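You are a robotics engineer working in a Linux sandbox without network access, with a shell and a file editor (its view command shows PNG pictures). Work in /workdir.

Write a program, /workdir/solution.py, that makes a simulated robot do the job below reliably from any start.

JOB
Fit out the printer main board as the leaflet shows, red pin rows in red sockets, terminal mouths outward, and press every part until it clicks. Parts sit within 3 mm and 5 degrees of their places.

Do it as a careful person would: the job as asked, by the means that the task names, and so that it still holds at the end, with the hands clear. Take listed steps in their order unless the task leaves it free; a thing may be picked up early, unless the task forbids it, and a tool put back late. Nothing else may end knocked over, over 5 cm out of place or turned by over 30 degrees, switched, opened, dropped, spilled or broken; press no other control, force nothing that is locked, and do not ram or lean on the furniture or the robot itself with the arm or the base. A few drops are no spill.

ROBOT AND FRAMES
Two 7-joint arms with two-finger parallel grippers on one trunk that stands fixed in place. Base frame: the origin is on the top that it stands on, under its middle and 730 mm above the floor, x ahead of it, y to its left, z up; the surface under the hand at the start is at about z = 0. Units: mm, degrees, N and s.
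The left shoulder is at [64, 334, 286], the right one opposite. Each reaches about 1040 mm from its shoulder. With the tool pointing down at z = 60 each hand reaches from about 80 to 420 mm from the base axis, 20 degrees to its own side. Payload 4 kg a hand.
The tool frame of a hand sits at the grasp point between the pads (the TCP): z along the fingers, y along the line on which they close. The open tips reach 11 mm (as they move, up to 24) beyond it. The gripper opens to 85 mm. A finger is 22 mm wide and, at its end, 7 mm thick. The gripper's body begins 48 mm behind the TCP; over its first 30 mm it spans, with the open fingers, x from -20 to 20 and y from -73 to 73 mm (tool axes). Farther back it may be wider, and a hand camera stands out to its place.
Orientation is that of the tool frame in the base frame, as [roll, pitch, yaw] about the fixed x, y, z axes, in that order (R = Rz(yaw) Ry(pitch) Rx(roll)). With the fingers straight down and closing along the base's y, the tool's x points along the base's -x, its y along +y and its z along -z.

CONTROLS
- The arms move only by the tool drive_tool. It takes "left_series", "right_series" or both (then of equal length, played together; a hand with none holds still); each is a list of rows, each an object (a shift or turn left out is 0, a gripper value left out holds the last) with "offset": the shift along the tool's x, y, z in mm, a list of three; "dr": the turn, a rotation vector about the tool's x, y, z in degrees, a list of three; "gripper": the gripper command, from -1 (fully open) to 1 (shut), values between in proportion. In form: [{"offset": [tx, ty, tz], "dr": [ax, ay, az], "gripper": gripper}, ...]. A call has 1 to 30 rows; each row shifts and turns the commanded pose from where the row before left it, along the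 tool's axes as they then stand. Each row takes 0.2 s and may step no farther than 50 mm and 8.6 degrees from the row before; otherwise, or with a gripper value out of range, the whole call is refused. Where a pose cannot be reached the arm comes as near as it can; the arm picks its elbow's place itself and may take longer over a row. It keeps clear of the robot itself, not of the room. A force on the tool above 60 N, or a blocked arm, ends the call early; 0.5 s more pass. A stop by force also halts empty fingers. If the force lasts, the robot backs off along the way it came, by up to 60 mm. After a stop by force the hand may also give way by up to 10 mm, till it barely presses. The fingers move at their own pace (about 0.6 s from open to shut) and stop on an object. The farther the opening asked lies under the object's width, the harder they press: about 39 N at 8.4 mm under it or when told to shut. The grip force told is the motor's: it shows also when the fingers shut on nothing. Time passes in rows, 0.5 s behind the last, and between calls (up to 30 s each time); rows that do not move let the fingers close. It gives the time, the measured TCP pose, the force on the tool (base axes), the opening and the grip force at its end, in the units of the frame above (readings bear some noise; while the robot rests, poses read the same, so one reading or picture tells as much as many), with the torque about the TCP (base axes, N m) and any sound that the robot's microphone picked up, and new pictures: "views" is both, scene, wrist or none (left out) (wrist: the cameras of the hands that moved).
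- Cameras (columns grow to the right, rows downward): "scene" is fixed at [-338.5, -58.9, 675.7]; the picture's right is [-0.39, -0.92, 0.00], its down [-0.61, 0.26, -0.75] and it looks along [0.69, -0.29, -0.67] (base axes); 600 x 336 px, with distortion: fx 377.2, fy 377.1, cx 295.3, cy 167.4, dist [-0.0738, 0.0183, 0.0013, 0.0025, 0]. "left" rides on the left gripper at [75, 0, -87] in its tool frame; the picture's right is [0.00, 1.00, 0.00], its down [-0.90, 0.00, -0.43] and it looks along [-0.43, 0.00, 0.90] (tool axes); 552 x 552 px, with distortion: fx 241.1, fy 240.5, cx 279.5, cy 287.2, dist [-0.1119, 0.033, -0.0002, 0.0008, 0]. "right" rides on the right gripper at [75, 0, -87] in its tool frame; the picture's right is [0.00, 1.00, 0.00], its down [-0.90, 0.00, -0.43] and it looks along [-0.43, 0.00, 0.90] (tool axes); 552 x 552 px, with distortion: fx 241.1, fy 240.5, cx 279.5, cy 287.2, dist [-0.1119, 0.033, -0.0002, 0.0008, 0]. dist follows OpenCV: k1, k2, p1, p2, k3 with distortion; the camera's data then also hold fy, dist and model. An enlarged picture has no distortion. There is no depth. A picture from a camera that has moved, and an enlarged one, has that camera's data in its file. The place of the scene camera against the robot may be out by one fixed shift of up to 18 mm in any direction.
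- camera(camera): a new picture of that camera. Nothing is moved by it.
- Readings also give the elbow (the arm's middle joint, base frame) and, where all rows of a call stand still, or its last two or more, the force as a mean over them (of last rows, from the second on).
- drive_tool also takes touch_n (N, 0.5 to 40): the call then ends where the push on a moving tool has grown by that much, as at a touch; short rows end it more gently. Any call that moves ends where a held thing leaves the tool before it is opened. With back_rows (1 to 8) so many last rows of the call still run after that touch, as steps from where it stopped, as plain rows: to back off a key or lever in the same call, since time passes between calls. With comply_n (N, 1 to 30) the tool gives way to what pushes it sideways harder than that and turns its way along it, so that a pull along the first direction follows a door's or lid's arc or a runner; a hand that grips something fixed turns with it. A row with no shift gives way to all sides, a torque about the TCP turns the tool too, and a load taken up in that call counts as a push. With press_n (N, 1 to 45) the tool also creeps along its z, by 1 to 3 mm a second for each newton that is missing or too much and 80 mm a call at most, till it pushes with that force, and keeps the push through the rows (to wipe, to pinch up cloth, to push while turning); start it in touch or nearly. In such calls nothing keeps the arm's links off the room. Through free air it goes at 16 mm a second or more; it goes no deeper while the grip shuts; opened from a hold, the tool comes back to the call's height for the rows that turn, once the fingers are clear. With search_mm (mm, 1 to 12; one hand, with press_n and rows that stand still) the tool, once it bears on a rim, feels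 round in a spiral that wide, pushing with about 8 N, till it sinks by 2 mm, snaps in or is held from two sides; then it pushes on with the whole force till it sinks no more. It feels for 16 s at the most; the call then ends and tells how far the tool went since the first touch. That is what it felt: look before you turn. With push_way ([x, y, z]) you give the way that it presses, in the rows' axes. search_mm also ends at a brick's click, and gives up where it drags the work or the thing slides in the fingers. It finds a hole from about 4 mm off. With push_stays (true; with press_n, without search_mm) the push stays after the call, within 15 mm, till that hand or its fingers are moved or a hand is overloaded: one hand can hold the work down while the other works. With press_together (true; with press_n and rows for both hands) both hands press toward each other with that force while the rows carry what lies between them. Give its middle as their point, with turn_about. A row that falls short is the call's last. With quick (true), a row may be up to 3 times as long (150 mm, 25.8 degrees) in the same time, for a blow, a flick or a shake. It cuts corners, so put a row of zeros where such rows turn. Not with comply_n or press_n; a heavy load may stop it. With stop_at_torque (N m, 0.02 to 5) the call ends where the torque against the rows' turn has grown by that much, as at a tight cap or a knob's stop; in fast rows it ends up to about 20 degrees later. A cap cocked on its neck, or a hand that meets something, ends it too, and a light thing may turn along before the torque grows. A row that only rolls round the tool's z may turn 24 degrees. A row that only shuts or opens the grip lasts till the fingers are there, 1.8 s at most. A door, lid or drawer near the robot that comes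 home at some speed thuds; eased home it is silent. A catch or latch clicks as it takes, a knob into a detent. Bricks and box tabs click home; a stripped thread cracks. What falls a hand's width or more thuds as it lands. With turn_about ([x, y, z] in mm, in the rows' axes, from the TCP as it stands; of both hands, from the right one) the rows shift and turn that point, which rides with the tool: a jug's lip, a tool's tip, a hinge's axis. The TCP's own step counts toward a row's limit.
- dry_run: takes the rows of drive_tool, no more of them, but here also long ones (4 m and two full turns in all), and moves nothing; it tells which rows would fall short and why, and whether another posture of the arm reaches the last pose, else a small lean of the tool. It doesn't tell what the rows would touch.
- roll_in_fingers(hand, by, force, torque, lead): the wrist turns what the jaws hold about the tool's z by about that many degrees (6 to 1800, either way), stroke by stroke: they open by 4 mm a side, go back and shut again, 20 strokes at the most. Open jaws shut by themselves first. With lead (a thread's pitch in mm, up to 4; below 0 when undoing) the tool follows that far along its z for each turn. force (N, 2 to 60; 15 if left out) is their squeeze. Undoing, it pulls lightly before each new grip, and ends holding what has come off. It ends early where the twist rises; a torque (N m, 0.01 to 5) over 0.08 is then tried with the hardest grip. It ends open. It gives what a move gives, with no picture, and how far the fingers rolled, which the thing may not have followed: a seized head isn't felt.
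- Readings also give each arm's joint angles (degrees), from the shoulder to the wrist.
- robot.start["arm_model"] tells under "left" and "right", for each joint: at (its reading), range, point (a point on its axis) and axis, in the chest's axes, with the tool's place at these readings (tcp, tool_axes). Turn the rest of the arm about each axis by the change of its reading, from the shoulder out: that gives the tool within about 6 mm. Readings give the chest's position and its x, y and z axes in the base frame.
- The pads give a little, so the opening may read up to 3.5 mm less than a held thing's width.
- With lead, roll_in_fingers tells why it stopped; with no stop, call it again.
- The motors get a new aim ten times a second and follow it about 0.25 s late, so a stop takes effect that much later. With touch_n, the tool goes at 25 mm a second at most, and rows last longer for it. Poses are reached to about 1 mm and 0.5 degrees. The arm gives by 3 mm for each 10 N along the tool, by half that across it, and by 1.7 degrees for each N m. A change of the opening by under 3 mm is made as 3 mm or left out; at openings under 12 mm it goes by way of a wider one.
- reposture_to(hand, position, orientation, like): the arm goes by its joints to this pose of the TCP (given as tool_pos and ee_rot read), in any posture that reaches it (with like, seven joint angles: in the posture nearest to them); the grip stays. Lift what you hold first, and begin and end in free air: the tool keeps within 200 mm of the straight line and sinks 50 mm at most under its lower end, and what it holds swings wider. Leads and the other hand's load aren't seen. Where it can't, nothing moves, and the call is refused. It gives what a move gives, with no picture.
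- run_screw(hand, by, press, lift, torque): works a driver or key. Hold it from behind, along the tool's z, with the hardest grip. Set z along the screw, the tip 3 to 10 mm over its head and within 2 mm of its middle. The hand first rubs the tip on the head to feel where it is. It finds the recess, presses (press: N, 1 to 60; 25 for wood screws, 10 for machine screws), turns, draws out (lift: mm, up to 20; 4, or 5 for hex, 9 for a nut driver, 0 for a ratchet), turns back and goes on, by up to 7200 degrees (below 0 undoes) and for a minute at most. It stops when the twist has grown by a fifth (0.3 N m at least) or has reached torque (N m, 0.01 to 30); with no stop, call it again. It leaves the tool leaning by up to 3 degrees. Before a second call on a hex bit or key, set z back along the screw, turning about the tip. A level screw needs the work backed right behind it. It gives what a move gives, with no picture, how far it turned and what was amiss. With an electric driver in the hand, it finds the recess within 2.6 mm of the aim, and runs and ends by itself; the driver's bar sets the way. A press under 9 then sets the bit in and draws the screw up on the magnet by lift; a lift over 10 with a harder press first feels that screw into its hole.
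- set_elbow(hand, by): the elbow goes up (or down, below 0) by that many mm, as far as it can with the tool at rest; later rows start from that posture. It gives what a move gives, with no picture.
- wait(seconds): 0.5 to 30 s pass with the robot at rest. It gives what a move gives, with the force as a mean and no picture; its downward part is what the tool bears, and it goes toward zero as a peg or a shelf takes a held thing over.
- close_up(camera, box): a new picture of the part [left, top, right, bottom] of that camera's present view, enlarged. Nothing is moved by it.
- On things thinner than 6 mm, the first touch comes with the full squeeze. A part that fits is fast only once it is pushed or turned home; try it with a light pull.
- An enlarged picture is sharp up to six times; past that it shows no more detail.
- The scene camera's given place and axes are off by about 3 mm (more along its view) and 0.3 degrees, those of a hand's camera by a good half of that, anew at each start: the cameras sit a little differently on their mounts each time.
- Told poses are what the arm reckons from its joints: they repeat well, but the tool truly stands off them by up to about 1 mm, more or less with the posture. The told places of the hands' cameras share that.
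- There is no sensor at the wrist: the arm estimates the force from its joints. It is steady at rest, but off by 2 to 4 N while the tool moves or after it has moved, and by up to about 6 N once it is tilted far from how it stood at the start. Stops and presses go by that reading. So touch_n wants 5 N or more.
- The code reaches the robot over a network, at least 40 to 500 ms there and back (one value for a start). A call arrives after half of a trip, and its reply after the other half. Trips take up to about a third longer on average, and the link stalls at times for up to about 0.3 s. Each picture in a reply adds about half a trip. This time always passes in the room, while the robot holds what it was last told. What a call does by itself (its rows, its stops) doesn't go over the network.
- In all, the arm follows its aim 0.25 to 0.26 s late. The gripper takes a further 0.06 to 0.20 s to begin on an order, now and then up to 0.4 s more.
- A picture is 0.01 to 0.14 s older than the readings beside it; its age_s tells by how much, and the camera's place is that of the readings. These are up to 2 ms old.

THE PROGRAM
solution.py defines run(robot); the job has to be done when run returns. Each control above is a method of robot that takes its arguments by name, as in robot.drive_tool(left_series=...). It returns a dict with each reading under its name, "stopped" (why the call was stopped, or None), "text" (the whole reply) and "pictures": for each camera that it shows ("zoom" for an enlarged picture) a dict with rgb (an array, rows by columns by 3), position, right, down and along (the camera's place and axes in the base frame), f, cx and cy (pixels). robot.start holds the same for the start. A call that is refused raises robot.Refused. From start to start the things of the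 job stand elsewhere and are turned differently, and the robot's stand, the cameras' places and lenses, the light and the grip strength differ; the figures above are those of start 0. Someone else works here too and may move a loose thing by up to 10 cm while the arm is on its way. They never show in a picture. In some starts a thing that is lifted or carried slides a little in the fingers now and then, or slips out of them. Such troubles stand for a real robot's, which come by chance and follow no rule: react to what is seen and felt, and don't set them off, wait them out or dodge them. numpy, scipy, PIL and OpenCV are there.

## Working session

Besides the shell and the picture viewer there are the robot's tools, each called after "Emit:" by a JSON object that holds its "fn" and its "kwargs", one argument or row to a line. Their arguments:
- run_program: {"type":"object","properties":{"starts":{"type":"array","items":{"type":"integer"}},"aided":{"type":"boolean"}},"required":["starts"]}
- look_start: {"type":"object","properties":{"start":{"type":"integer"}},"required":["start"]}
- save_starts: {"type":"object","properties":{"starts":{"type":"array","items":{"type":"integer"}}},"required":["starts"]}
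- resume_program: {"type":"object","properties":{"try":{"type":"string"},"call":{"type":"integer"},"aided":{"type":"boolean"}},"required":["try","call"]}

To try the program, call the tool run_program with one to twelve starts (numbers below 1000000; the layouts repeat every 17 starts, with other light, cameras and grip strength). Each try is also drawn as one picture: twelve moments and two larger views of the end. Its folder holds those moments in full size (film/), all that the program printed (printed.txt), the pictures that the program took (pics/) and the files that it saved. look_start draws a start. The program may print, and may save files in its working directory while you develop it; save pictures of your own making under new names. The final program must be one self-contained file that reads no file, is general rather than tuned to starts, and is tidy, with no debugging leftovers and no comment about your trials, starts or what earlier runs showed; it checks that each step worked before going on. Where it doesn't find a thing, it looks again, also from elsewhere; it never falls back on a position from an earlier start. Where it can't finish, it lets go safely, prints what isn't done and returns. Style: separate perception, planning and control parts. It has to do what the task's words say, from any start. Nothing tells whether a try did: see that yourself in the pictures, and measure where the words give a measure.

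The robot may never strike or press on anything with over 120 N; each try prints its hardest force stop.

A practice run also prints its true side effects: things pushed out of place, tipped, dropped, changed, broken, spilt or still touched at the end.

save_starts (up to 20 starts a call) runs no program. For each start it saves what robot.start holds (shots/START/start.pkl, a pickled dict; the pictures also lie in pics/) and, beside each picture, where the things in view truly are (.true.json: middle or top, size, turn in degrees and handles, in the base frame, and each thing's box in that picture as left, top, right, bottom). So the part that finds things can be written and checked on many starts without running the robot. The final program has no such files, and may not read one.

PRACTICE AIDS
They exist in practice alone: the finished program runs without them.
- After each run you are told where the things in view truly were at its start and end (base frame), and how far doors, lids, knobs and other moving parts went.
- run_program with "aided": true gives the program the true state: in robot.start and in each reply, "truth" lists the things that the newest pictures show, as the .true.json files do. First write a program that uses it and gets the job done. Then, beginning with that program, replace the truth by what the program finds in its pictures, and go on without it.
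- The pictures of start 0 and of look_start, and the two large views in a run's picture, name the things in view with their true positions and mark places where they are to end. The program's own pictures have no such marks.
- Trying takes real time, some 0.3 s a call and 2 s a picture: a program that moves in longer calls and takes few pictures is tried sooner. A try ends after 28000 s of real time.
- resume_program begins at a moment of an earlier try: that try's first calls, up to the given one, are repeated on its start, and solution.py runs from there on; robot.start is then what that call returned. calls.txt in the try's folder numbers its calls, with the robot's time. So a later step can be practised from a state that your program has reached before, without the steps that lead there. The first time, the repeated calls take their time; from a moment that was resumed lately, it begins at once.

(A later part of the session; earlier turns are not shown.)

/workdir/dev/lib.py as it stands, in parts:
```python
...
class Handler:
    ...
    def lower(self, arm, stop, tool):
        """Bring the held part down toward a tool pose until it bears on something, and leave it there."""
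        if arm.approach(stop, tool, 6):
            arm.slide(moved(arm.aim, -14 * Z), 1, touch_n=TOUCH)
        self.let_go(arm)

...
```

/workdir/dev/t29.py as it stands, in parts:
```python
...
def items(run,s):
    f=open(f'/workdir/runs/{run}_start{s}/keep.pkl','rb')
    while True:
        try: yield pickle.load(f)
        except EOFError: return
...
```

View /workdir/v/s1034.png

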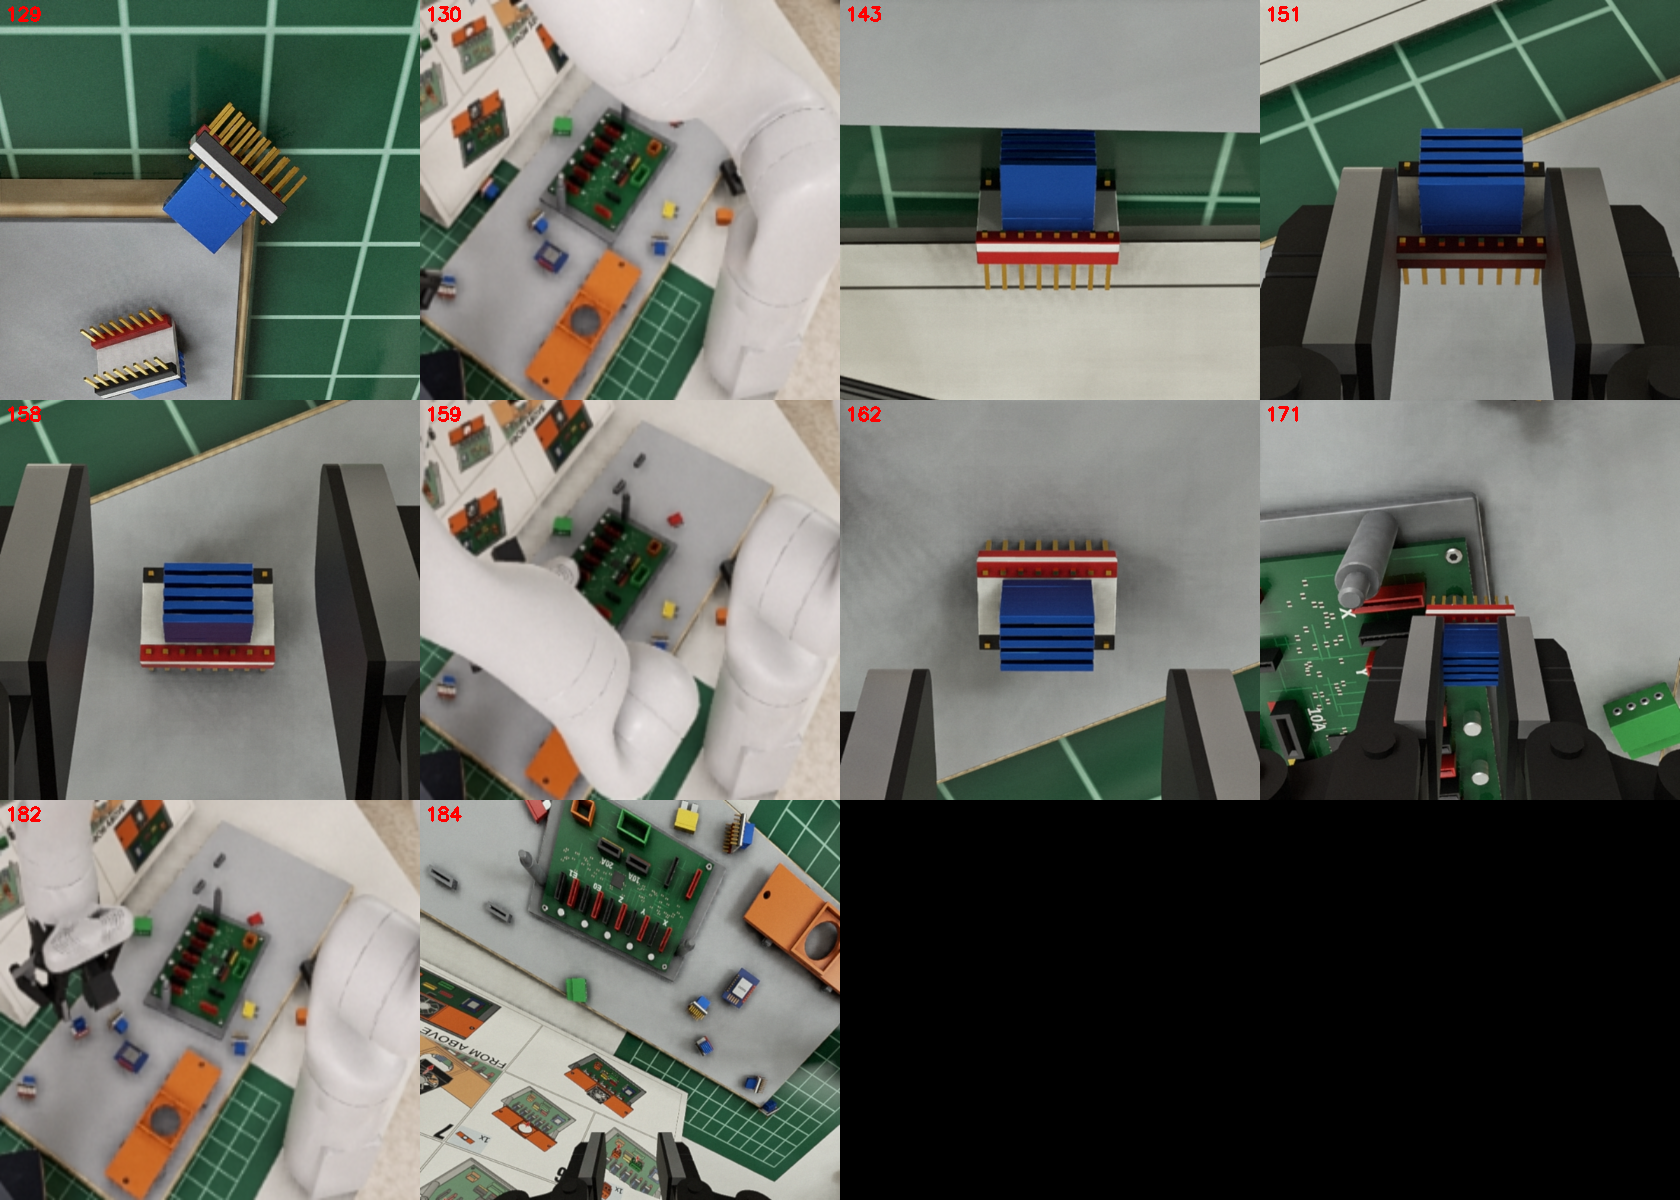

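```bash
cd /workdir; cat > solution.py <<'E'
import numpy as np
def run(robot):
    s=robot.start
    for k in ('t','left_tool_pos','left_ee_rot','left_joint angles','left_contact_force','right_tool_pos','right_joint angles','stopped'): print(k, s.get(k))
    print(s['text'][:600])
    r=robot.camera(camera='scene')
    for t in r.get('truth') or []:
        if 'board' in str(t).lower()[:80]: print(t)
E
```

```text
(no output)
```

Emit:
{"fn": "resume_program", "kwargs": {
  "try": "027_start1034",
  "call": 141,
  "aided": true
}}

```text
start 1034: the program ran to its end; ended at 366 s after 1 calls; force stops 0; side effects: none; picture: runs/029_start1034/film.png
truly, at the start (base frame, mm): printer main board middle [298.0, -229.0, 39.0], turned -45.0 degrees; stepper driver middle [167.0, 35.0, 13.0], turned 135.0 degrees; stepper driver middle [189.0, -266.0, 19.0], turned 165.0 degrees; stepper driver middle [187.0, -11.0, 19.0], turned -20.0 degrees; stepper driver middle [247.0, -59.0, 19.0], turned -143.0 degrees; stepper driver middle [311.0, -72.0, 7.0], turned 46.0 degrees; radio module middle [198.0, -136.0, 19.0], turned -45.0 degrees; board fuse middle [353.0, -334.0, 14.0], turned 105.0 degrees; board fuse middle [230.0, -292.0, 14.0], turned 153.0 degrees; terminal block middle [374.0, -181.0, 19.0], turned -107.0 degrees; terminal block middle [214.0, -357.0, 7.0], turned 166.0 degrees; fan bridge middle [116.0, -160.0, 26.0], turned -45.0 degrees; driver fan middle [261.0, -393.0, 14.0], turned -76.0 degrees; main board leaflet middle [489.0, -90.0, 133.0], turned -43.0 degrees; small work board middle [282.0, -228.0, 11.0], turned -45.0 degrees
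truly, at the end (base frame, mm): printer main board middle [298.0, -229.0, 39.0], turned -45.0 degrees; stepper driver middle [167.0, 35.0, 13.0], turned 135.0 degrees; stepper driver middle [189.0, -266.0, 19.0], turned 165.0 degrees; stepper driver middle [187.0, -11.0, 19.0], turned -20.0 degrees; stepper driver middle [244.0, -127.0, 19.0], turned -143.0 degrees; stepper driver middle [245.0, -80.0, 23.0], turned 20.0 degrees; radio module middle [198.0, -136.0, 19.0], turned -45.0 degrees; board fuse middle [353.0, -334.0, 14.0], turned 105.0 degrees; board fuse middle [230.0, -292.0, 14.0], turned 153.0 degrees; terminal block middle [374.0, -181.0, 19.0], turned -107.0 degrees; terminal block middle [214.0, -357.0, 7.0], turned 166.0 degrees; fan bridge middle [116.0, -160.0, 26.0], turned -45.0 degrees; driver fan middle [261.0, -393.0, 14.0], turned -76.0 degrees; small work board middle [282.0, -228.0, 11.0], turned -45.0 degrees; main board leaflet middle [492.0, -88.0, 133.0], turned -43.0 degrees; orange cloth middle [-62.0, 172.0, 18.0], its own corners [[-4.0, 264.0, 1.0], [-84.0, 193.0, 1.0], [-59.0, 76.0, 14.0], [-72.0, 241.0, 2.0]], 25% lying open
t 365.5
left_tool_pos [244.7, -80.6, 80.2]
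left_ee_rot [-179.9, 0.0, -160.2]
left_joint angles [67.3, 35.5, 2.5, 103.9, -2.3, 40.6, 96.7]
left_contact_force [-1.0, 0.6, 1.0]
right_tool_pos [229.8, -669.6, 340.2]
right_joint angles [-52.9, 9.2, 12.8, 90.4, -1.9, 80.5, -124.2]
stopped None
t: 365.5
left_tool_pos: [244.7, -80.6, 80.2]
left_ee_rot: [-179.9, 0.0, -160.2]
left_contact_force: [-1.0, 0.6, 1.0]
left_torque: [-0.05, -0.13, 0.28]
left_finger_gap: 27.3
left_finger_force: 0.0
left_joint angles: [67.3, 35.5, 2.5, 103.9, -2.3, 40.6, 96.7]
left_elbow: [159.0, 106.1, 627.9]
right_tool_pos: [229.8, -669.6, 340.2]
right_ee_rot: [-179.8, 0.0, 170.0]
right_contact_force: [0.1, -0.2, -0.8]
right_torque: [0.25, 0.15, -0.07]
right_finger_gap: 85.0
right_finger_force: 0.0
right_joint angles: [-52.9, 9.2, 12.8, 90.4, -1.9, 80.5, -124.2]
right_elbow: [97.0, -388.1, 700.9]
chest position
{'name': 'printer main board', 'centre': [298.0, -229.0, 39.0], 'size': [164.0, 108.0, 53.0], 'yaw': -45.0, 'tilt': 0, 'foot_top_z': [12.0, 65.0]}
{'name': 'board fuse', 'centre': [353.0, -334.0, 14.0], 'size': [19.0, 6.0, 19.0], 'yaw': 105.0, 'tilt': 87, 'foot_top_z': [11.0, 18.0]}
{'name': 'board fuse', 'centre': [230.0, -292.0, 14.0], 'size': [19.0, 6.0, 19.0], 'yaw': 153.0, 'tilt': 87, 'foot_top_z': [11.0, 18.0]}
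{'name': 'small work board', 'centre': [282.0, -228.0, 11.0], 'size': [520.0, 220.0, 21.0], 'yaw': -45.0, 'tilt': 0, 'foot_top_z': [0.0, 21.0]}
{'name': 'main board leaflet', 'centre': [492.0, -88.0, 133.0], 'size': [420.0, 193.0, 265.0], 'yaw': -43.0, 'tilt': 0, 'foot_top_z': [0.0, 265.0]}
```

Emit:
{"fn": "resume_program", "kwargs": {
  "try": "027_start1034",
  "call": 146,
  "aided": true
}}

```text
start 1034: the program ran to its end; ended at 373 s after 1 calls; force stops 0; side effects: main driver5 is still touched; picture: runs/030_start1034/film.png
truly, at the start (base frame, mm): printer main board middle [298.0, -229.0, 39.0], turned -45.0 degrees; stepper driver middle [167.0, 35.0, 13.0], turned 135.0 degrees; stepper driver middle [189.0, -266.0, 19.0], turned 165.0 degrees; stepper driver middle [187.0, -11.0, 19.0], turned -20.0 degrees; stepper driver middle [247.0, -59.0, 19.0], turned -143.0 degrees; stepper driver middle [311.0, -72.0, 7.0], turned 46.0 degrees; radio module middle [198.0, -136.0, 19.0], turned -45.0 degrees; board fuse middle [353.0, -334.0, 14.0], turned 105.0 degrees; board fuse middle [230.0, -292.0, 14.0], turned 153.0 degrees; terminal block middle [374.0, -181.0, 19.0], turned -107.0 degrees; terminal block middle [214.0, -357.0, 7.0], turned 166.0 degrees; fan bridge middle [116.0, -160.0, 26.0], turned -45.0 degrees; driver fan middle [261.0, -393.0, 14.0], turned -76.0 degrees; main board leaflet middle [489.0, -90.0, 133.0], turned -43.0 degrees; small work board middle [282.0, -228.0, 11.0], turned -45.0 degrees
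truly, at the end (base frame, mm): printer main board middle [298.0, -229.0, 39.0], turned -45.0 degrees; stepper driver middle [167.0, 35.0, 13.0], turned 135.0 degrees; stepper driver middle [189.0, -266.0, 19.0], turned 165.0 degrees; stepper driver middle [187.0, -11.0, 19.0], turned -20.0 degrees; stepper driver middle [244.0, -127.0, 19.0], turned -143.0 degrees; stepper driver middle [245.0, -80.0, 53.0], turned 20.0 degrees; radio module middle [198.0, -136.0, 19.0], turned -45.0 degrees; board fuse middle [353.0, -334.0, 14.0], turned 105.0 degrees; board fuse middle [230.0, -292.0, 14.0], turned 153.0 degrees; terminal block middle [374.0, -181.0, 19.0], turned -107.0 degrees; terminal block middle [214.0, -357.0, 7.0], turned 166.0 degrees; fan bridge middle [116.0, -160.0, 26.0], turned -45.0 degrees; driver fan middle [261.0, -393.0, 14.0], turned -76.0 degrees; small work board middle [282.0, -228.0, 11.0], turned -45.0 degrees; main board leaflet middle [492.0, -88.0, 133.0], turned -43.0 degrees; orange cloth middle [-62.0, 172.0, 18.0], its own corners [[-4.0, 264.0, 1.0], [-84.0, 193.0, 1.0], [-59.0, 76.0, 14.0], [-72.0, 241.0, 2.0]], 25% lying open
t 372.2
left_tool_pos [245.2, -80.1, 80.1]
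left_ee_rot [-179.9, 0.0, -160.2]
left_joint angles [66.7, 35.5, 1.7, 103.9, -1.6, 40.5, 96.1]
left_contact_force [1.6, 0.6, -0.9]
right_tool_pos [229.8, -669.6, 340.2]
right_joint angles [-52.9, 9.2, 12.8, 90.4, -1.9, 80.5, -124.2]
stopped None
t: 372.2
left_tool_pos: [245.2, -80.1, 80.1]
left_ee_rot: [-179.9, 0.0, -160.2]
left_contact_force: [1.6, 0.6, -0.9]
left_torque: [0.17, 0.22, 0.2]
left_finger_gap: 12.9
left_finger_force: 45.0
left_joint angles: [66.7, 35.5, 1.7, 103.9, -1.6, 40.5, 96.1]
left_elbow: [162.0, 108.1, 627.9]
right_tool_pos: [229.8, -669.6, 340.2]
right_ee_rot: [-179.8, 0.0, 170.0]
right_contact_force: [0.1, -0.2, -0.8]
right_torque: [0.26, 0.15, -0.06]
right_finger_gap: 85.0
right_finger_force: 0.0
right_joint angles: [-52.9, 9.2, 12.8, 90.4, -1.9, 80.5, -124.2]
right_elbow: [97.0, -388.1, 700.9]
left joints allo
{'name': 'printer main board', 'centre': [298.0, -229.0, 39.0], 'size': [164.0, 108.0, 53.0], 'yaw': -45.0, 'tilt': 0, 'foot_top_z': [12.0, 65.0]}
{'name': 'board fuse', 'centre': [353.0, -334.0, 14.0], 'size': [19.0, 6.0, 19.0], 'yaw': 105.0, 'tilt': 87, 'foot_top_z': [11.0, 18.0]}
{'name': 'board fuse', 'centre': [230.0, -292.0, 14.0], 'size': [19.0, 6.0, 19.0], 'yaw': 153.0, 'tilt': 87, 'foot_top_z': [11.0, 18.0]}
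{'name': 'small work board', 'centre': [282.0, -228.0, 11.0], 'size': [520.0, 220.0, 21.0], 'yaw': -45.0, 'tilt': 0, 'foot_top_z': [0.0, 21.0]}
{'name': 'main board leaflet', 'centre': [492.0, -88.0, 133.0], 'size': [420.0, 193.0, 265.0], 'yaw': -43.0, 'tilt': 0, 'foot_top_z': [0.0, 265.0]}
```

Emit:
{"fn": "resume_program", "kwargs": {
  "try": "027_start1034",
  "call": 147,
  "aided": true
}}

```text
start 1034: the program ran to its end; ended at 375 s after 1 calls; force stops 0; side effects: main driver5 is still touched; picture: runs/031_start1034/film.png
truly, at the start (base frame, mm): printer main board middle [298.0, -229.0, 39.0], turned -45.0 degrees; stepper driver middle [167.0, 35.0, 13.0], turned 135.0 degrees; stepper driver middle [189.0, -266.0, 19.0], turned 165.0 degrees; stepper driver middle [187.0, -11.0, 19.0], turned -20.0 degrees; stepper driver middle [247.0, -59.0, 19.0], turned -143.0 degrees; stepper driver middle [311.0, -72.0, 7.0], turned 46.0 degrees; radio module middle [198.0, -136.0, 19.0], turned -45.0 degrees; board fuse middle [353.0, -334.0, 14.0], turned 105.0 degrees; board fuse middle [230.0, -292.0, 14.0], turned 153.0 degrees; terminal block middle [374.0, -181.0, 19.0], turned -107.0 degrees; terminal block middle [214.0, -357.0, 7.0], turned 166.0 degrees; fan bridge middle [116.0, -160.0, 26.0], turned -45.0 degrees; driver fan middle [261.0, -393.0, 14.0], turned -76.0 degrees; main board leaflet middle [489.0, -90.0, 133.0], turned -43.0 degrees; small work board middle [282.0, -228.0, 11.0], turned -45.0 degrees
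truly, at the end (base frame, mm): printer main board middle [298.0, -229.0, 39.0], turned -45.0 degrees; stepper driver middle [167.0, 35.0, 13.0], turned 135.0 degrees; stepper driver middle [189.0, -266.0, 19.0], turned 165.0 degrees; stepper driver middle [187.0, -11.0, 19.0], turned -20.0 degrees; stepper driver middle [244.0, -127.0, 19.0], turned -143.0 degrees; stepper driver middle [263.0, -129.0, 93.0], turned -13.0 degrees; radio module middle [198.0, -136.0, 19.0], turned -45.0 degrees; board fuse middle [353.0, -334.0, 14.0], turned 105.0 degrees; board fuse middle [230.0, -292.0, 14.0], turned 153.0 degrees; terminal block middle [374.0, -181.0, 19.0], turned -107.0 degrees; terminal block middle [214.0, -357.0, 7.0], turned 166.0 degrees; fan bridge middle [116.0, -160.0, 26.0], turned -45.0 degrees; driver fan middle [261.0, -393.0, 14.0], turned -76.0 degrees; small work board middle [282.0, -228.0, 11.0], turned -45.0 degrees; main board leaflet middle [492.0, -88.0, 133.0], turned -43.0 degrees
t 374.4
left_tool_pos [262.9, -129.4, 119.8]
left_ee_rot [-179.8, -0.1, 166.6]
left_joint angles [59.5, 37.6, -10.3, 90.5, 7.6, 52.4, 121.1]
left_contact_force [-0.2, 0.5, 2.3]
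right_tool_pos [229.8, -669.6, 340.3]
right_joint angles [-52.9, 9.2, 12.8, 90.4, -1.9, 80.5, -124.2]
stopped None
t: 374.4
left_tool_pos: [262.9, -129.4, 119.8]
left_ee_rot: [-179.8, -0.1, 166.6]
left_contact_force: [-0.2, 0.5, 2.3]
left_torque: [0.1, -0.09, 0.06]
left_finger_gap: 12.9
left_finger_force: 45.0
left_joint angles: [59.5, 37.6, -10.3, 90.5, 7.6, 52.4, 121.1]
left_elbow: [195.0, 112.1, 619.9]
right_tool_pos: [229.8, -669.6, 340.3]
right_ee_rot: [-179.8, 0.0, 170.0]
right_contact_force: [0.2, -0.2, -0.8]
right_torque: [0.24, 0.16, -0.06]
right_finger_gap: 85.0
right_finger_force: 0.0
right_joint angles: [-52.9, 9.2, 12.8, 90.4, -1.9, 80.5, -124.2]
right_elbow: [97.0, -388.1, 700.9]
chest positi
{'name': 'printer main board', 'centre': [298.0, -229.0, 39.0], 'size': [164.0, 108.0, 53.0], 'yaw': -45.0, 'tilt': 0, 'foot_top_z': [12.0, 65.0]}
{'name': 'board fuse', 'centre': [353.0, -334.0, 14.0], 'size': [19.0, 6.0, 19.0], 'yaw': 105.0, 'tilt': 87, 'foot_top_z': [11.0, 18.0]}
{'name': 'board fuse', 'centre': [230.0, -292.0, 14.0], 'size': [19.0, 6.0, 19.0], 'yaw': 153.0, 'tilt': 87, 'foot_top_z': [11.0, 18.0]}
{'name': 'small work board', 'centre': [282.0, -228.0, 11.0], 'size': [520.0, 220.0, 21.0], 'yaw': -45.0, 'tilt': 0, 'foot_top_z': [0.0, 21.0]}
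{'name': 'main board leaflet', 'centre': [492.0, -88.0, 133.0], 'size': [420.0, 193.0, 265.0], 'yaw': -43.0, 'tilt': 0, 'foot_top_z': [0.0, 265.0]}
```

Emit:
{"fn": "resume_program", "kwargs": {
  "try": "027_start1034",
  "call": 148,
  "aided": true
}}

```text
start 1034: the program ran to its end; ended at 377 s after 1 calls; force stops 0; side effects: main driver5 is still touched; picture: runs/032_start1034/film.png
truly, at the start (base frame, mm): printer main board middle [298.0, -229.0, 39.0], turned -45.0 degrees; stepper driver middle [167.0, 35.0, 13.0], turned 135.0 degrees; stepper driver middle [189.0, -266.0, 19.0], turned 165.0 degrees; stepper driver middle [187.0, -11.0, 19.0], turned -20.0 degrees; stepper driver middle [247.0, -59.0, 19.0], turned -143.0 degrees; stepper driver middle [311.0, -72.0, 7.0], turned 46.0 degrees; radio module middle [198.0, -136.0, 19.0], turned -45.0 degrees; board fuse middle [353.0, -334.0, 14.0], turned 105.0 degrees; board fuse middle [230.0, -292.0, 14.0], turned 153.0 degrees; terminal block middle [374.0, -181.0, 19.0], turned -107.0 degrees; terminal block middle [214.0, -357.0, 7.0], turned 166.0 degrees; fan bridge middle [116.0, -160.0, 26.0], turned -45.0 degrees; driver fan middle [261.0, -393.0, 14.0], turned -76.0 degrees; main board leaflet middle [489.0, -90.0, 133.0], turned -43.0 degrees; small work board middle [282.0, -228.0, 11.0], turned -45.0 degrees
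truly, at the end (base frame, mm): printer main board middle [298.0, -229.0, 39.0], turned -45.0 degrees; stepper driver middle [167.0, 35.0, 13.0], turned 135.0 degrees; stepper driver middle [189.0, -266.0, 19.0], turned 165.0 degrees; stepper driver middle [187.0, -11.0, 19.0], turned -20.0 degrees; stepper driver middle [244.0, -127.0, 19.0], turned -143.0 degrees; stepper driver middle [280.0, -178.0, 93.0], turned -45.0 degrees; radio module middle [198.0, -136.0, 19.0], turned -45.0 degrees; board fuse middle [353.0, -334.0, 14.0], turned 105.0 degrees; board fuse middle [230.0, -292.0, 14.0], turned 153.0 degrees; terminal block middle [374.0, -181.0, 19.0], turned -107.0 degrees; terminal block middle [214.0, -357.0, 7.0], turned 166.0 degrees; fan bridge middle [116.0, -160.0, 26.0], turned -45.0 degrees; driver fan middle [261.0, -393.0, 14.0], turned -76.0 degrees; small work board middle [282.0, -228.0, 11.0], turned -45.0 degrees; main board leaflet middle [492.0, -88.0, 133.0], turned -43.0 degrees
t 376.9
left_tool_pos [280.0, -178.4, 119.7]
left_ee_rot [179.9, -0.1, 135.0]
left_joint angles [59.4, 43.8, -12.8, 78.4, 10.4, 59.0, 150.8]
left_contact_force [1.0, 0.2, 1.5]
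right_tool_pos [229.8, -669.6, 340.2]
right_joint angles [-52.9, 9.2, 12.8, 90.4, -1.9, 80.5, -124.2]
stopped None
t: 376.9
left_tool_pos: [280.0, -178.4, 119.7]
left_ee_rot: [179.9, -0.1, 135.0]
left_contact_force: [1.0, 0.2, 1.5]
left_torque: [0.15, 0.06, 0.16]
left_finger_gap: 12.9
left_finger_force: 45.0
left_joint angles: [59.4, 43.8, -12.8, 78.4, 10.4, 59.0, 150.8]
left_elbow: [212.0, 83.1, 589.9]
right_tool_pos: [229.8, -669.6, 340.2]
right_ee_rot: [-179.8, 0.0, 170.0]
right_contact_force: [0.2, -0.2, -0.8]
right_torque: [0.24, 0.16, -0.07]
right_finger_gap: 85.0
right_finger_force: 0.0
right_joint angles: [-52.9, 9.2, 12.8, 90.4, -1.9, 80.5, -124.2]
right_elbow: [97.0, -388.1, 700.9]
chest position
{'name': 'printer main board', 'centre': [298.0, -229.0, 39.0], 'size': [164.0, 108.0, 53.0], 'yaw': -45.0, 'tilt': 0, 'foot_top_z': [12.0, 65.0]}
{'name': 'board fuse', 'centre': [353.0, -334.0, 14.0], 'size': [19.0, 6.0, 19.0], 'yaw': 105.0, 'tilt': 87, 'foot_top_z': [11.0, 18.0]}
{'name': 'board fuse', 'centre': [230.0, -292.0, 14.0], 'size': [19.0, 6.0, 19.0], 'yaw': 153.0, 'tilt': 87, 'foot_top_z': [11.0, 18.0]}
{'name': 'small work board', 'centre': [282.0, -228.0, 11.0], 'size': [520.0, 220.0, 21.0], 'yaw': -45.0, 'tilt': 0, 'foot_top_z': [0.0, 21.0]}
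{'name': 'main board leaflet', 'centre': [492.0, -88.0, 133.0], 'size': [420.0, 193.0, 265.0], 'yaw': -43.0, 'tilt': 0, 'foot_top_z': [0.0, 265.0]}
```

Emit:
{"fn": "resume_program", "kwargs": {
  "try": "027_start1034",
  "call": 149,
  "aided": true
}}

```text
start 1034: the program ran to its end; ended at 378 s after 1 calls; force stops 0; side effects: main driver5 is still touched; picture: runs/033_start1034/film.png
truly, at the start (base frame, mm): printer main board middle [298.0, -229.0, 39.0], turned -45.0 degrees; stepper driver middle [167.0, 35.0, 13.0], turned 135.0 degrees; stepper driver middle [189.0, -266.0, 19.0], turned 165.0 degrees; stepper driver middle [187.0, -11.0, 19.0], turned -20.0 degrees; stepper driver middle [247.0, -59.0, 19.0], turned -143.0 degrees; stepper driver middle [311.0, -72.0, 7.0], turned 46.0 degrees; radio module middle [198.0, -136.0, 19.0], turned -45.0 degrees; board fuse middle [353.0, -334.0, 14.0], turned 105.0 degrees; board fuse middle [230.0, -292.0, 14.0], turned 153.0 degrees; terminal block middle [374.0, -181.0, 19.0], turned -107.0 degrees; terminal block middle [214.0, -357.0, 7.0], turned 166.0 degrees; fan bridge middle [116.0, -160.0, 26.0], turned -45.0 degrees; driver fan middle [261.0, -393.0, 14.0], turned -76.0 degrees; main board leaflet middle [489.0, -90.0, 133.0], turned -43.0 degrees; small work board middle [282.0, -228.0, 11.0], turned -45.0 degrees
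truly, at the end (base frame, mm): printer main board middle [298.0, -229.0, 39.0], turned -45.0 degrees; stepper driver middle [167.0, 35.0, 13.0], turned 135.0 degrees; stepper driver middle [189.0, -266.0, 19.0], turned 165.0 degrees; stepper driver middle [187.0, -11.0, 19.0], turned -20.0 degrees; stepper driver middle [244.0, -127.0, 19.0], turned -143.0 degrees; stepper driver middle [280.0, -178.0, 66.0], turned -45.0 degrees; radio module middle [198.0, -136.0, 19.0], turned -45.0 degrees; board fuse middle [353.0, -334.0, 14.0], turned 105.0 degrees; board fuse middle [230.0, -292.0, 14.0], turned 153.0 degrees; terminal block middle [374.0, -181.0, 19.0], turned -107.0 degrees; terminal block middle [214.0, -357.0, 7.0], turned 166.0 degrees; fan bridge middle [116.0, -160.0, 26.0], turned -45.0 degrees; driver fan middle [261.0, -393.0, 14.0], turned -76.0 degrees; small work board middle [282.0, -228.0, 11.0], turned -45.0 degrees; main board leaflet middle [492.0, -88.0, 133.0], turned -43.0 degrees
t 378.0
left_tool_pos [280.0, -178.9, 92.8]
left_ee_rot [180.0, 0.0, 135.0]
left_joint angles [59.5, 45.9, -12.7, 79.9, 11.1, 55.5, 150.2]
left_contact_force [1.2, 0.8, 1.3]
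right_tool_pos [229.8, -669.6, 340.2]
right_joint angles [-52.9, 9.2, 12.8, 90.4, -1.9, 80.5, -124.2]
stopped None
t: 378.0
left_tool_pos: [280.0, -178.9, 92.8]
left_ee_rot: [180.0, 0.0, 135.0]
left_contact_force: [1.2, 0.8, 1.3]
left_torque: [-0.09, 0.02, 0.18]
left_finger_gap: 12.9
left_finger_force: 45.0
left_joint angles: [59.5, 45.9, -12.7, 79.9, 11.1, 55.5, 150.2]
left_elbow: [218.0, 73.1, 579.9]
right_tool_pos: [229.8, -669.6, 340.2]
right_ee_rot: [-179.8, 0.0, 170.0]
right_contact_force: [0.1, -0.2, -0.7]
right_torque: [0.24, 0.16, -0.06]
right_finger_gap: 85.0
right_finger_force: 0.0
right_joint angles: [-52.9, 9.2, 12.8, 90.4, -1.9, 80.5, -124.2]
right_elbow: [97.0, -388.1, 700.9]
chest position:
{'name': 'printer main board', 'centre': [298.0, -229.0, 39.0], 'size': [164.0, 108.0, 53.0], 'yaw': -45.0, 'tilt': 0, 'foot_top_z': [12.0, 65.0]}
{'name': 'board fuse', 'centre': [353.0, -334.0, 14.0], 'size': [19.0, 6.0, 19.0], 'yaw': 105.0, 'tilt': 87, 'foot_top_z': [11.0, 18.0]}
{'name': 'board fuse', 'centre': [230.0, -292.0, 14.0], 'size': [19.0, 6.0, 19.0], 'yaw': 153.0, 'tilt': 87, 'foot_top_z': [11.0, 18.0]}
{'name': 'small work board', 'centre': [282.0, -228.0, 11.0], 'size': [520.0, 220.0, 21.0], 'yaw': -45.0, 'tilt': 0, 'foot_top_z': [0.0, 21.0]}
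{'name': 'main board leaflet', 'centre': [492.0, -88.0, 133.0], 'size': [420.0, 193.0, 265.0], 'yaw': -43.0, 'tilt': 0, 'foot_top_z': [0.0, 265.0]}
```

```bash
cd /workdir; cat runs/027_start1034/pics/171_zoom.json; echo; cat src/60_arm.py; cat src/65_crew.py
```

```text
{"position": [227.7, -125.4, 179.9], "right": [0.7113, 0.7029, 0.002], "down": [0.6346, -0.6433, 0.4282], "along": [0.3024, -0.3033, -0.9036], "f": 752.7, "cx": 273.0, "cy": 225.1, "age_s": 0.018}
# ======================================================================
# Control: one arm
# ======================================================================

GUARD = 9.0             # newtons that end a move which should touch nothing
TOUCH = 6.0             # newtons that tell a touch


class Setback(Exception):
    """A step did not go as planned; some things may have gone astray in it."""

    def __init__(self, message, *astray):
        super().__init__(message)
        self.astray = astray


class Arm:
    """Moves one hand and keeps track of what it was told."""

    def __init__(self, link, name):
        self.link, self.name = link, name
        start = link.robot.start
        self.reach = Reach(Kinematics(start["arm_model"][name], np.array(start["chest position"])))
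        self.lens = start["pictures"][name]
        self.mount_error = np.eye(4)
        self.offsets = [np.zeros(3)]            # of the tool as its pictures tell it, from the tool as it reads
        self.aim = self.pose
        self.stop = None                        # the stop at which the hand is down among things
        self.held = None                        # the part in the fingers
        self.grasp = self.hold = None           # its pose in the tool frame: as it was taken, and as it was last seen

    def body(self):
        """The hand with what it holds, in the tool frame."""
        boxes = hand_boxes(self.opening)
        return boxes + self.held.kind.solid.at(self.hold) if self.held else boxes

    def read(self, key):
        return self.link.readings[f"{self.name}_{key}"]

    @property
    def pose(self):
        R = Rotation.from_euler("xyz", self.read("ee_rot"), degrees=True).as_matrix()
        return frame(R, self.read("tool_pos") + self.offset)

    @property
    def offset(self):
        return np.mean(self.offsets[-8:], axis=0)

    @property
    def posture(self):
        return np.radians(self.read("joint angles"))

    @property
    def opening(self):
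        return float(self.read("finger_gap"))

    @property
    def has_hold(self):
        """Whether something keeps the fingers apart, once they have been shut."""
        return self.opening > 1.5

    @property
    def force(self):
        return np.array(self.read("contact_force"), float)

    def drive(self, rows, **options):
        return self.link.call("drive_tool", **{f"{self.name}_series": rows}, **options)["stopped"]

    def slide(self, T, step=20.0, **options):
        """Take the tool straight to a pose; gives the reason if it was stopped on the way."""
        count = int(np.ceil(max(distance_between(self.aim, T) / step, angle_between(self.aim, T) / 6, 1)))
        poses = [blend(self.aim, T, i / count) for i in range(count + 1)]
        changes = [inverse(a) @ b for a, b in zip(poses, poses[1:])]
        rows = [{"offset": D[:3, 3].tolist(), "dr": Rotation.from_matrix(D[:3, :3]).as_rotvec(degrees=True).tolist()}
                for D in changes]
        for first in range(0, count, 30):
            stopped = self.drive(rows[first:first + 30], **options)
            if stopped:
                line = (T - self.aim)[:3, 3]
                on_line = blend(self.aim, T, np.clip((self.pose - self.aim)[:3, 3] @ line / max(line @ line, 1), 0, 1))
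                self.aim = on_line if "touch_n" in options and distance_between(on_line, self.pose) < 3 else self.pose
                return stopped
        self.aim = T
        return None

    def approach(self, stop, tool, short=0.0):
        """From a stop's posture, go down to a tool pose near the stop's own, or short of it; tells whether all was free."""
        self.stop = stop
        heights = (stop.height, short) if short < stop.height else (short,)
        return not any(self.slide(moved(tool, height * stop.way), 4, touch_n=GUARD) for height in heights)

    def withdraw(self):
        """If the hand is down at a stop, take it straight back up; tells whether it got there in one go."""
        stop, self.stop = self.stop, None
        if stop is None:
            return True
        above = moved(self.aim, max(stop.height + (stop.tool - self.aim)[:3, 3] @ stop.way, 0) * stop.way)
        if self.slide(above, 8):
            self.slide(above, 8)
            return False
        return True

    def push(self, way, limit, room):
        """Push along a way until something snaps in or slips, the force reaches a limit or the room is used up.

        The arm bends aside under load, which the aim makes up for. It eases off in the end.
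        """
        start, calm, snaps, opening = self.pose, self.force, self.link.snaps, self.opening
        across = np.eye(3) - np.outer(way, way)
        for _ in range(20):
            force, gone = -self.force @ way, (self.pose - start)[:3, 3]
            slipped = np.linalg.norm(across @ gone) > 3 or abs(self.opening - opening) > 1.5
            if self.link.snaps > snaps or slipped or force > limit or gone @ way > room:
                break
            if self.slide(moved(self.aim, np.clip((limit + 3 - force) / 3, 1.5, 5) * way + 0.25 * across @ (self.force - calm)), 2):
                break
        self.slide(frame(self.aim[:3, :3], self.pose[:3, 3]), 3)

    def swing(self, q, halvings=3):
        """Go to a posture by the joints; where the robot refuses that in one go, by halves."""
        T = self.reach.kin.forward(q)[2][0]
        orientation = Rotation.from_matrix(T[:3, :3]).as_euler("xyz", degrees=True)
        try:
            reply = self.link.call("reposture_to", hand=self.name, position=(T[:3, 3] - self.offset).tolist(),
                                   orientation=orientation.tolist(), like=np.degrees(q).tolist())
        except Setback:
            reply = None
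        if reply is None and halvings:
            for goal in ((self.posture + q) / 2, q):
                self.swing(goal, halvings - 1)
            return
        stopped = reply["stopped"] if reply else self.slide(T)
        self.aim = T
        if stopped or distance_between(self.pose, T) > 5:
            self.aim = self.pose
            raise Setback(f"a move of the {self.name} arm ended early: {(stopped or 'it fell short').split(';')[0]}")

    def set_opening(self, opening):
        self.drive([{"gripper": float(np.clip(1 - 2 * opening / FULL_OPENING, -1, 1))}])

    def look(self, point, radius):
        """An enlarged picture of what lies within a radius of a point."""
        lens = self.lens
        p = apply(inverse(self.pose @ CAMERA_MOUNT @ self.mount_error), point)
        if p[2] < 20:
            raise Setback("the place is behind the camera")
        span = p[:2] / p[2] + np.array([[-1, -1], [1, 1], [-1, 1], [1, -1]]) * radius / p[2]
        r2 = np.minimum(np.sum(span ** 2, axis=1, keepdims=True), 2.5)
        pixels = span * (1 + lens["dist"][0] * r2 + lens["dist"][1] * r2 ** 2) * lens["f"] + (lens["cx"], lens["cy"])
        size = lens["rgb"].shape[0]
        half = np.clip(np.ptp(pixels, axis=0).max() / 2, size / 12, size / 2)
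        middle = np.clip((pixels.min(axis=0) + pixels.max(axis=0)) / 2, half, size - half)
        box = np.round(np.concatenate([middle - half, middle + half])).astype(int).tolist()
        picture = self.link.call("close_up", camera=self.name, box=box)["pictures"]["zoom"]
        view = HandView(picture, self.mount_error, self.opening, self.name)
        before = self.offset
        self.offsets.append(view.tool[:3, 3] - self.read("tool_pos"))
        self.aim = moved(self.aim, self.offset - before)
        return view


class Link:
    """The connection to the robot, with its newest readings and a count of the snaps that it has heard."""

    def __init__(self, robot):
        self.robot = robot
        self.readings = dict(robot.start)
        self.snaps = 0

    def call(self, control, **arguments):
        try:
            reply = getattr(self.robot, control)(**arguments)
        except self.robot.Refused as refusal:
            raise Setback(f"a call of {control} was refused: {refusal}") from refusal
        self.readings.update(reply)
        heard = " ".join(line for line in reply["text"].splitlines() if line.startswith("heard"))
        self.snaps += heard.count("snap") + heard.count("click")
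        return reply


# ======================================================================
# Control: the two arms together
# ======================================================================

class Crew:
    """One arm works at a time, while the other one waits out of the way."""

    def __init__(self, robot, world):
        self.link, self.world = Link(robot), world
        self.arms = {name: Arm(self.link, name) for name in HANDS}
        self.watch = None           # on the leaflet, once it has been found
        self.parked = {name: arm.reach.postures(PARKED[name], world.room)[0][0] for name, arm in self.arms.items()}

    def other(self, arm):
        return self.arms[HANDS[1 - HANDS.index(arm.name)]]

    def obstacles(self, arm, *without):
        """What an arm has to keep clear of once the other one is parked."""
        other = self.other(arm)
        return self.world.obstacles(*without) + other.reach.body(other.posture if self.is_parked(other) else self.parked[other.name])

    def is_parked(self, arm):
        return np.abs(arm.posture - self.parked[arm.name]).max() < np.radians(8)

    def park(self, arm):
        if not self.is_parked(arm):
            self.move(arm, self.parked[arm.name])

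    def rise(self, arm):
        """From its start, take a hand over the leaflet, away from the wall and up above the things on the bench."""
        x, y, z = arm.aim[:3, 3]
        share = 190 / max(BENCH[:3, 1] @ (x, y, 0), 190)
        for place in ((x, y, max(z, LEAFLET_CLEAR_AT)), (x * share, y * share, max(z, SURVEY_HEIGHT))):
            if np.linalg.norm(place - arm.aim[:3, 3]) > 1:
                arm.slide(frame(arm.aim[:3, :3], place), 30)

    def move(self, arm, posture):
        other = self.other(arm)
        obstacles = self.world.obstacles(arm.held) + self.world.unexplored + other.reach.body(other.posture)
        way = arm.reach.path(arm.posture, posture, obstacles, arm.body())
        if way is None:
            ends = arm.posture, self.parked[arm.name], posture
            legs = [arm.reach.path(a, b, obstacles, arm.body()) for a, b in zip(ends, ends[1:])]
            if not all(legs):
                raise Setback(f"no free way for the {arm.name} arm")
            way = legs[0] + legs[1]
        for q in way:
            arm.swing(q)

    def travel(self, arm, posture):
        self.park(self.other(arm))
        self.move(arm, posture)

    def picture(self, arm, place, radius):
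        """A picture of a place from where an arm stands."""
        view, other = arm.look(place, radius), self.other(arm)
        view.arms = view.fingers + (arm.reach.limbs(arm.posture) + other.reach.body(other.posture)).grown(10)
        return view

    def scene(self):
        view = View(undistorted(self.link.call("camera", camera="scene")["pictures"]["scene"]))
        view.arms = sum((arm.reach.body(arm.posture) for arm in self.arms.values()), Boxes())
        return view

    def mind_leaflet(self):
        if self.watch and self.watch.has_moved(self.scene()):
            self.world.leaflet = leaflet_boxes(self.watch.pose).grown(4)

    def look(self, place, radius, distance, earlier=(), arms=None, slant=25, normal=None):
        """A picture of a place from a viewpoint that adds to the earlier ones."""
        options = []
        if not earlier:
            self.mind_leaflet()
        for arm in arms or self.arms.values():
            found = viewpoints(arm.reach, arm.posture, place, min(radius / 3, 12), distance,
                               self.obstacles(arm), self.world.unexplored, arm.body(), earlier, slant, normal)
            options += [(cost + 2 * (not self.is_parked(self.other(arm))), arm, q) for cost, q in found[:3]]
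        for _, arm, posture in sorted(options, key=lambda option: option[0]):
            try:
                self.travel(arm, posture)
            except Setback:
                continue
            return self.picture(arm, place, radius)
        raise Setback("no viewpoint on the place")
```

Emit:
{"fn": "resume_program", "kwargs": {
  "try": "027_start1034",
  "call": 151,
  "aided": true
}}

```text
start 1034: the program ran to its end; ended at 380 s after 1 calls; force stops 0; side effects: main driver5 is still touched; picture: runs/034_start1034/film.png
truly, at the start (base frame, mm): printer main board middle [298.0, -229.0, 39.0], turned -45.0 degrees; stepper driver middle [167.0, 35.0, 13.0], turned 135.0 degrees; stepper driver middle [189.0, -266.0, 19.0], turned 165.0 degrees; stepper driver middle [187.0, -11.0, 19.0], turned -20.0 degrees; stepper driver middle [247.0, -59.0, 19.0], turned -143.0 degrees; stepper driver middle [311.0, -72.0, 7.0], turned 46.0 degrees; radio module middle [198.0, -136.0, 19.0], turned -45.0 degrees; board fuse middle [353.0, -334.0, 14.0], turned 105.0 degrees; board fuse middle [230.0, -292.0, 14.0], turned 153.0 degrees; terminal block middle [374.0, -181.0, 19.0], turned -107.0 degrees; terminal block middle [214.0, -357.0, 7.0], turned 166.0 degrees; fan bridge middle [116.0, -160.0, 26.0], turned -45.0 degrees; driver fan middle [261.0, -393.0, 14.0], turned -76.0 degrees; main board leaflet middle [489.0, -90.0, 133.0], turned -43.0 degrees; small work board middle [282.0, -228.0, 11.0], turned -45.0 degrees
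truly, at the end (base frame, mm): printer main board middle [298.0, -229.0, 39.0], turned -45.0 degrees; stepper driver middle [167.0, 35.0, 13.0], turned 135.0 degrees; stepper driver middle [189.0, -266.0, 19.0], turned 165.0 degrees; stepper driver middle [187.0, -11.0, 19.0], turned -20.0 degrees; stepper driver middle [244.0, -127.0, 19.0], turned -143.0 degrees; stepper driver middle [280.0, -178.0, 66.0], turned -45.0 degrees; radio module middle [198.0, -136.0, 19.0], turned -45.0 degrees; board fuse middle [353.0, -334.0, 14.0], turned 105.0 degrees; board fuse middle [230.0, -292.0, 14.0], turned 153.0 degrees; terminal block middle [374.0, -181.0, 19.0], turned -107.0 degrees; terminal block middle [214.0, -357.0, 7.0], turned 166.0 degrees; fan bridge middle [116.0, -160.0, 26.0], turned -45.0 degrees; driver fan middle [261.0, -393.0, 14.0], turned -76.0 degrees; small work board middle [282.0, -228.0, 11.0], turned -45.0 degrees; main board leaflet middle [492.0, -88.0, 133.0], turned -43.0 degrees
t 379.7
left_tool_pos [280.0, -178.9, 92.5]
left_ee_rot [179.9, 0.0, 135.0]
left_joint angles [59.5, 46.0, -12.7, 79.8, 11.1, 55.5, 150.2]
left_contact_force [1.4, 1.1, 1.1]
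right_tool_pos [229.8, -669.6, 340.2]
right_joint angles [-52.9, 9.2, 12.8, 90.4, -1.9, 80.5, -124.2]
stopped None
t: 379.7
left_tool_pos: [280.0, -178.9, 92.5]
left_ee_rot: [179.9, 0.0, 135.0]
left_contact_force: [1.4, 1.1, 1.1]
left_mean force: [1.42, 1.08, 1.1]
left_torque: [-0.12, 0.07, 0.13]
left_finger_gap: 12.9
left_finger_force: 44.5
left_joint angles: [59.5, 46.0, -12.7, 79.8, 11.1, 55.5, 150.2]
left_elbow: [218.0, 72.8, 579.0]
right_tool_pos: [229.8, -669.6, 340.2]
right_ee_rot: [-179.8, 0.0, 170.0]
right_contact_force: [0.2, -0.2, -0.8]
right_mean force: [0.16, -0.18, -0.79]
right_torque: [0.26, 0.16, -0.07]
right_finger_gap: 85.0
right_finger_force: 0.2
right_joint angles: [-52.9, 9.2, 12.8, 90
{'name': 'printer main board', 'centre': [298.0, -229.0, 39.0], 'size': [164.0, 108.0, 53.0], 'yaw': -45.0, 'tilt': 0, 'foot_top_z': [12.0, 65.0]}
{'name': 'board fuse', 'centre': [353.0, -334.0, 14.0], 'size': [19.0, 6.0, 19.0], 'yaw': 105.0, 'tilt': 87, 'foot_top_z': [11.0, 18.0]}
{'name': 'board fuse', 'centre': [230.0, -292.0, 14.0], 'size': [19.0, 6.0, 19.0], 'yaw': 153.0, 'tilt': 87, 'foot_top_z': [11.0, 18.0]}
{'name': 'small work board', 'centre': [282.0, -228.0, 11.0], 'size': [520.0, 220.0, 21.0], 'yaw': -45.0, 'tilt': 0, 'foot_top_z': [0.0, 21.0]}
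{'name': 'main board leaflet', 'centre': [492.0, -88.0, 133.0], 'size': [420.0, 193.0, 265.0], 'yaw': -43.0, 'tilt': 0, 'foot_top_z': [0.0, 265.0]}
```

```bash
cd /workdir; cat > solution.py <<'E'
import numpy as np, cv2
def run(robot):
    s=robot.start
    for k,p in s['pictures'].items(): cv2.imwrite('start_'+k+'.png',p['rgb'][...,::-1]); print(k,p['position'])
    for t in s.get('truth') or []:
        if 'main board' in t['name']: print(t)
E
```

```text
(no output)
```

Emit:
{"fn": "resume_program", "kwargs": {
  "try": "027_start1034",
  "call": 150,
  "aided": true
}}

```text
start 1034: the program ran to its end; ended at 378 s after 0 calls; force stops 0; side effects: main driver5 is still touched; picture: runs/035_start1034/film.png
truly, at the start (base frame, mm): printer main board middle [298.0, -229.0, 39.0], turned -45.0 degrees; stepper driver middle [167.0, 35.0, 13.0], turned 135.0 degrees; stepper driver middle [189.0, -266.0, 19.0], turned 165.0 degrees; stepper driver middle [187.0, -11.0, 19.0], turned -20.0 degrees; stepper driver middle [247.0, -59.0, 19.0], turned -143.0 degrees; stepper driver middle [311.0, -72.0, 7.0], turned 46.0 degrees; radio module middle [198.0, -136.0, 19.0], turned -45.0 degrees; board fuse middle [353.0, -334.0, 14.0], turned 105.0 degrees; board fuse middle [230.0, -292.0, 14.0], turned 153.0 degrees; terminal block middle [374.0, -181.0, 19.0], turned -107.0 degrees; terminal block middle [214.0, -357.0, 7.0], turned 166.0 degrees; fan bridge middle [116.0, -160.0, 26.0], turned -45.0 degrees; driver fan middle [261.0, -393.0, 14.0], turned -76.0 degrees; main board leaflet middle [489.0, -90.0, 133.0], turned -43.0 degrees; small work board middle [282.0, -228.0, 11.0], turned -45.0 degrees
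truly, at the end (base frame, mm): printer main board middle [298.0, -229.0, 39.0], turned -45.0 degrees; stepper driver middle [167.0, 35.0, 13.0], turned 135.0 degrees; stepper driver middle [189.0, -266.0, 19.0], turned 165.0 degrees; stepper driver middle [187.0, -11.0, 19.0], turned -20.0 degrees; stepper driver middle [244.0, -127.0, 19.0], turned -143.0 degrees; stepper driver middle [280.0, -178.0, 66.0], turned -45.0 degrees; radio module middle [198.0, -136.0, 19.0], turned -45.0 degrees; board fuse middle [353.0, -334.0, 14.0], turned 105.0 degrees; board fuse middle [230.0, -292.0, 14.0], turned 153.0 degrees; terminal block middle [374.0, -181.0, 19.0], turned -107.0 degrees; terminal block middle [214.0, -357.0, 7.0], turned 166.0 degrees; fan bridge middle [116.0, -160.0, 26.0], turned -45.0 degrees; driver fan middle [261.0, -393.0, 14.0], turned -76.0 degrees; small work board middle [282.0, -228.0, 11.0], turned -45.0 degrees; main board leaflet middle [492.0, -88.0, 133.0], turned -43.0 degrees
zoom [ 227.4 -126.6  180.1]
{'name': 'printer main board', 'centre': [298.0, -229.0, 39.0], 'size': [164.0, 108.0, 53.0], 'yaw': -45.0, 'tilt': 0, 'foot_top_z': [12.0, 65.0]}
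{'name': 'main board leaflet', 'centre': [492.0, -88.0, 133.0], 'size': [420.0, 193.0, 265.0], 'yaw': -43.0, 'tilt': 0, 'foot_top_z': [0.0, 265.0]}
```

```bash
cd /workdir; f=$(find runs/035_start1034 -name 'start_zoom.png'); python3 -c "
import cv2,numpy as np
a=cv2.imread('$f');b=cv2.imread('runs/027_start1034/pics/171_zoom.png');print(a.shape,b.shape)
cv2.imwrite('v/s1034.png',np.hstack([a,b]))"; cp dev/solution_027.py solution.py
```

```text
(552, 552, 3) (552, 552, 3)
```

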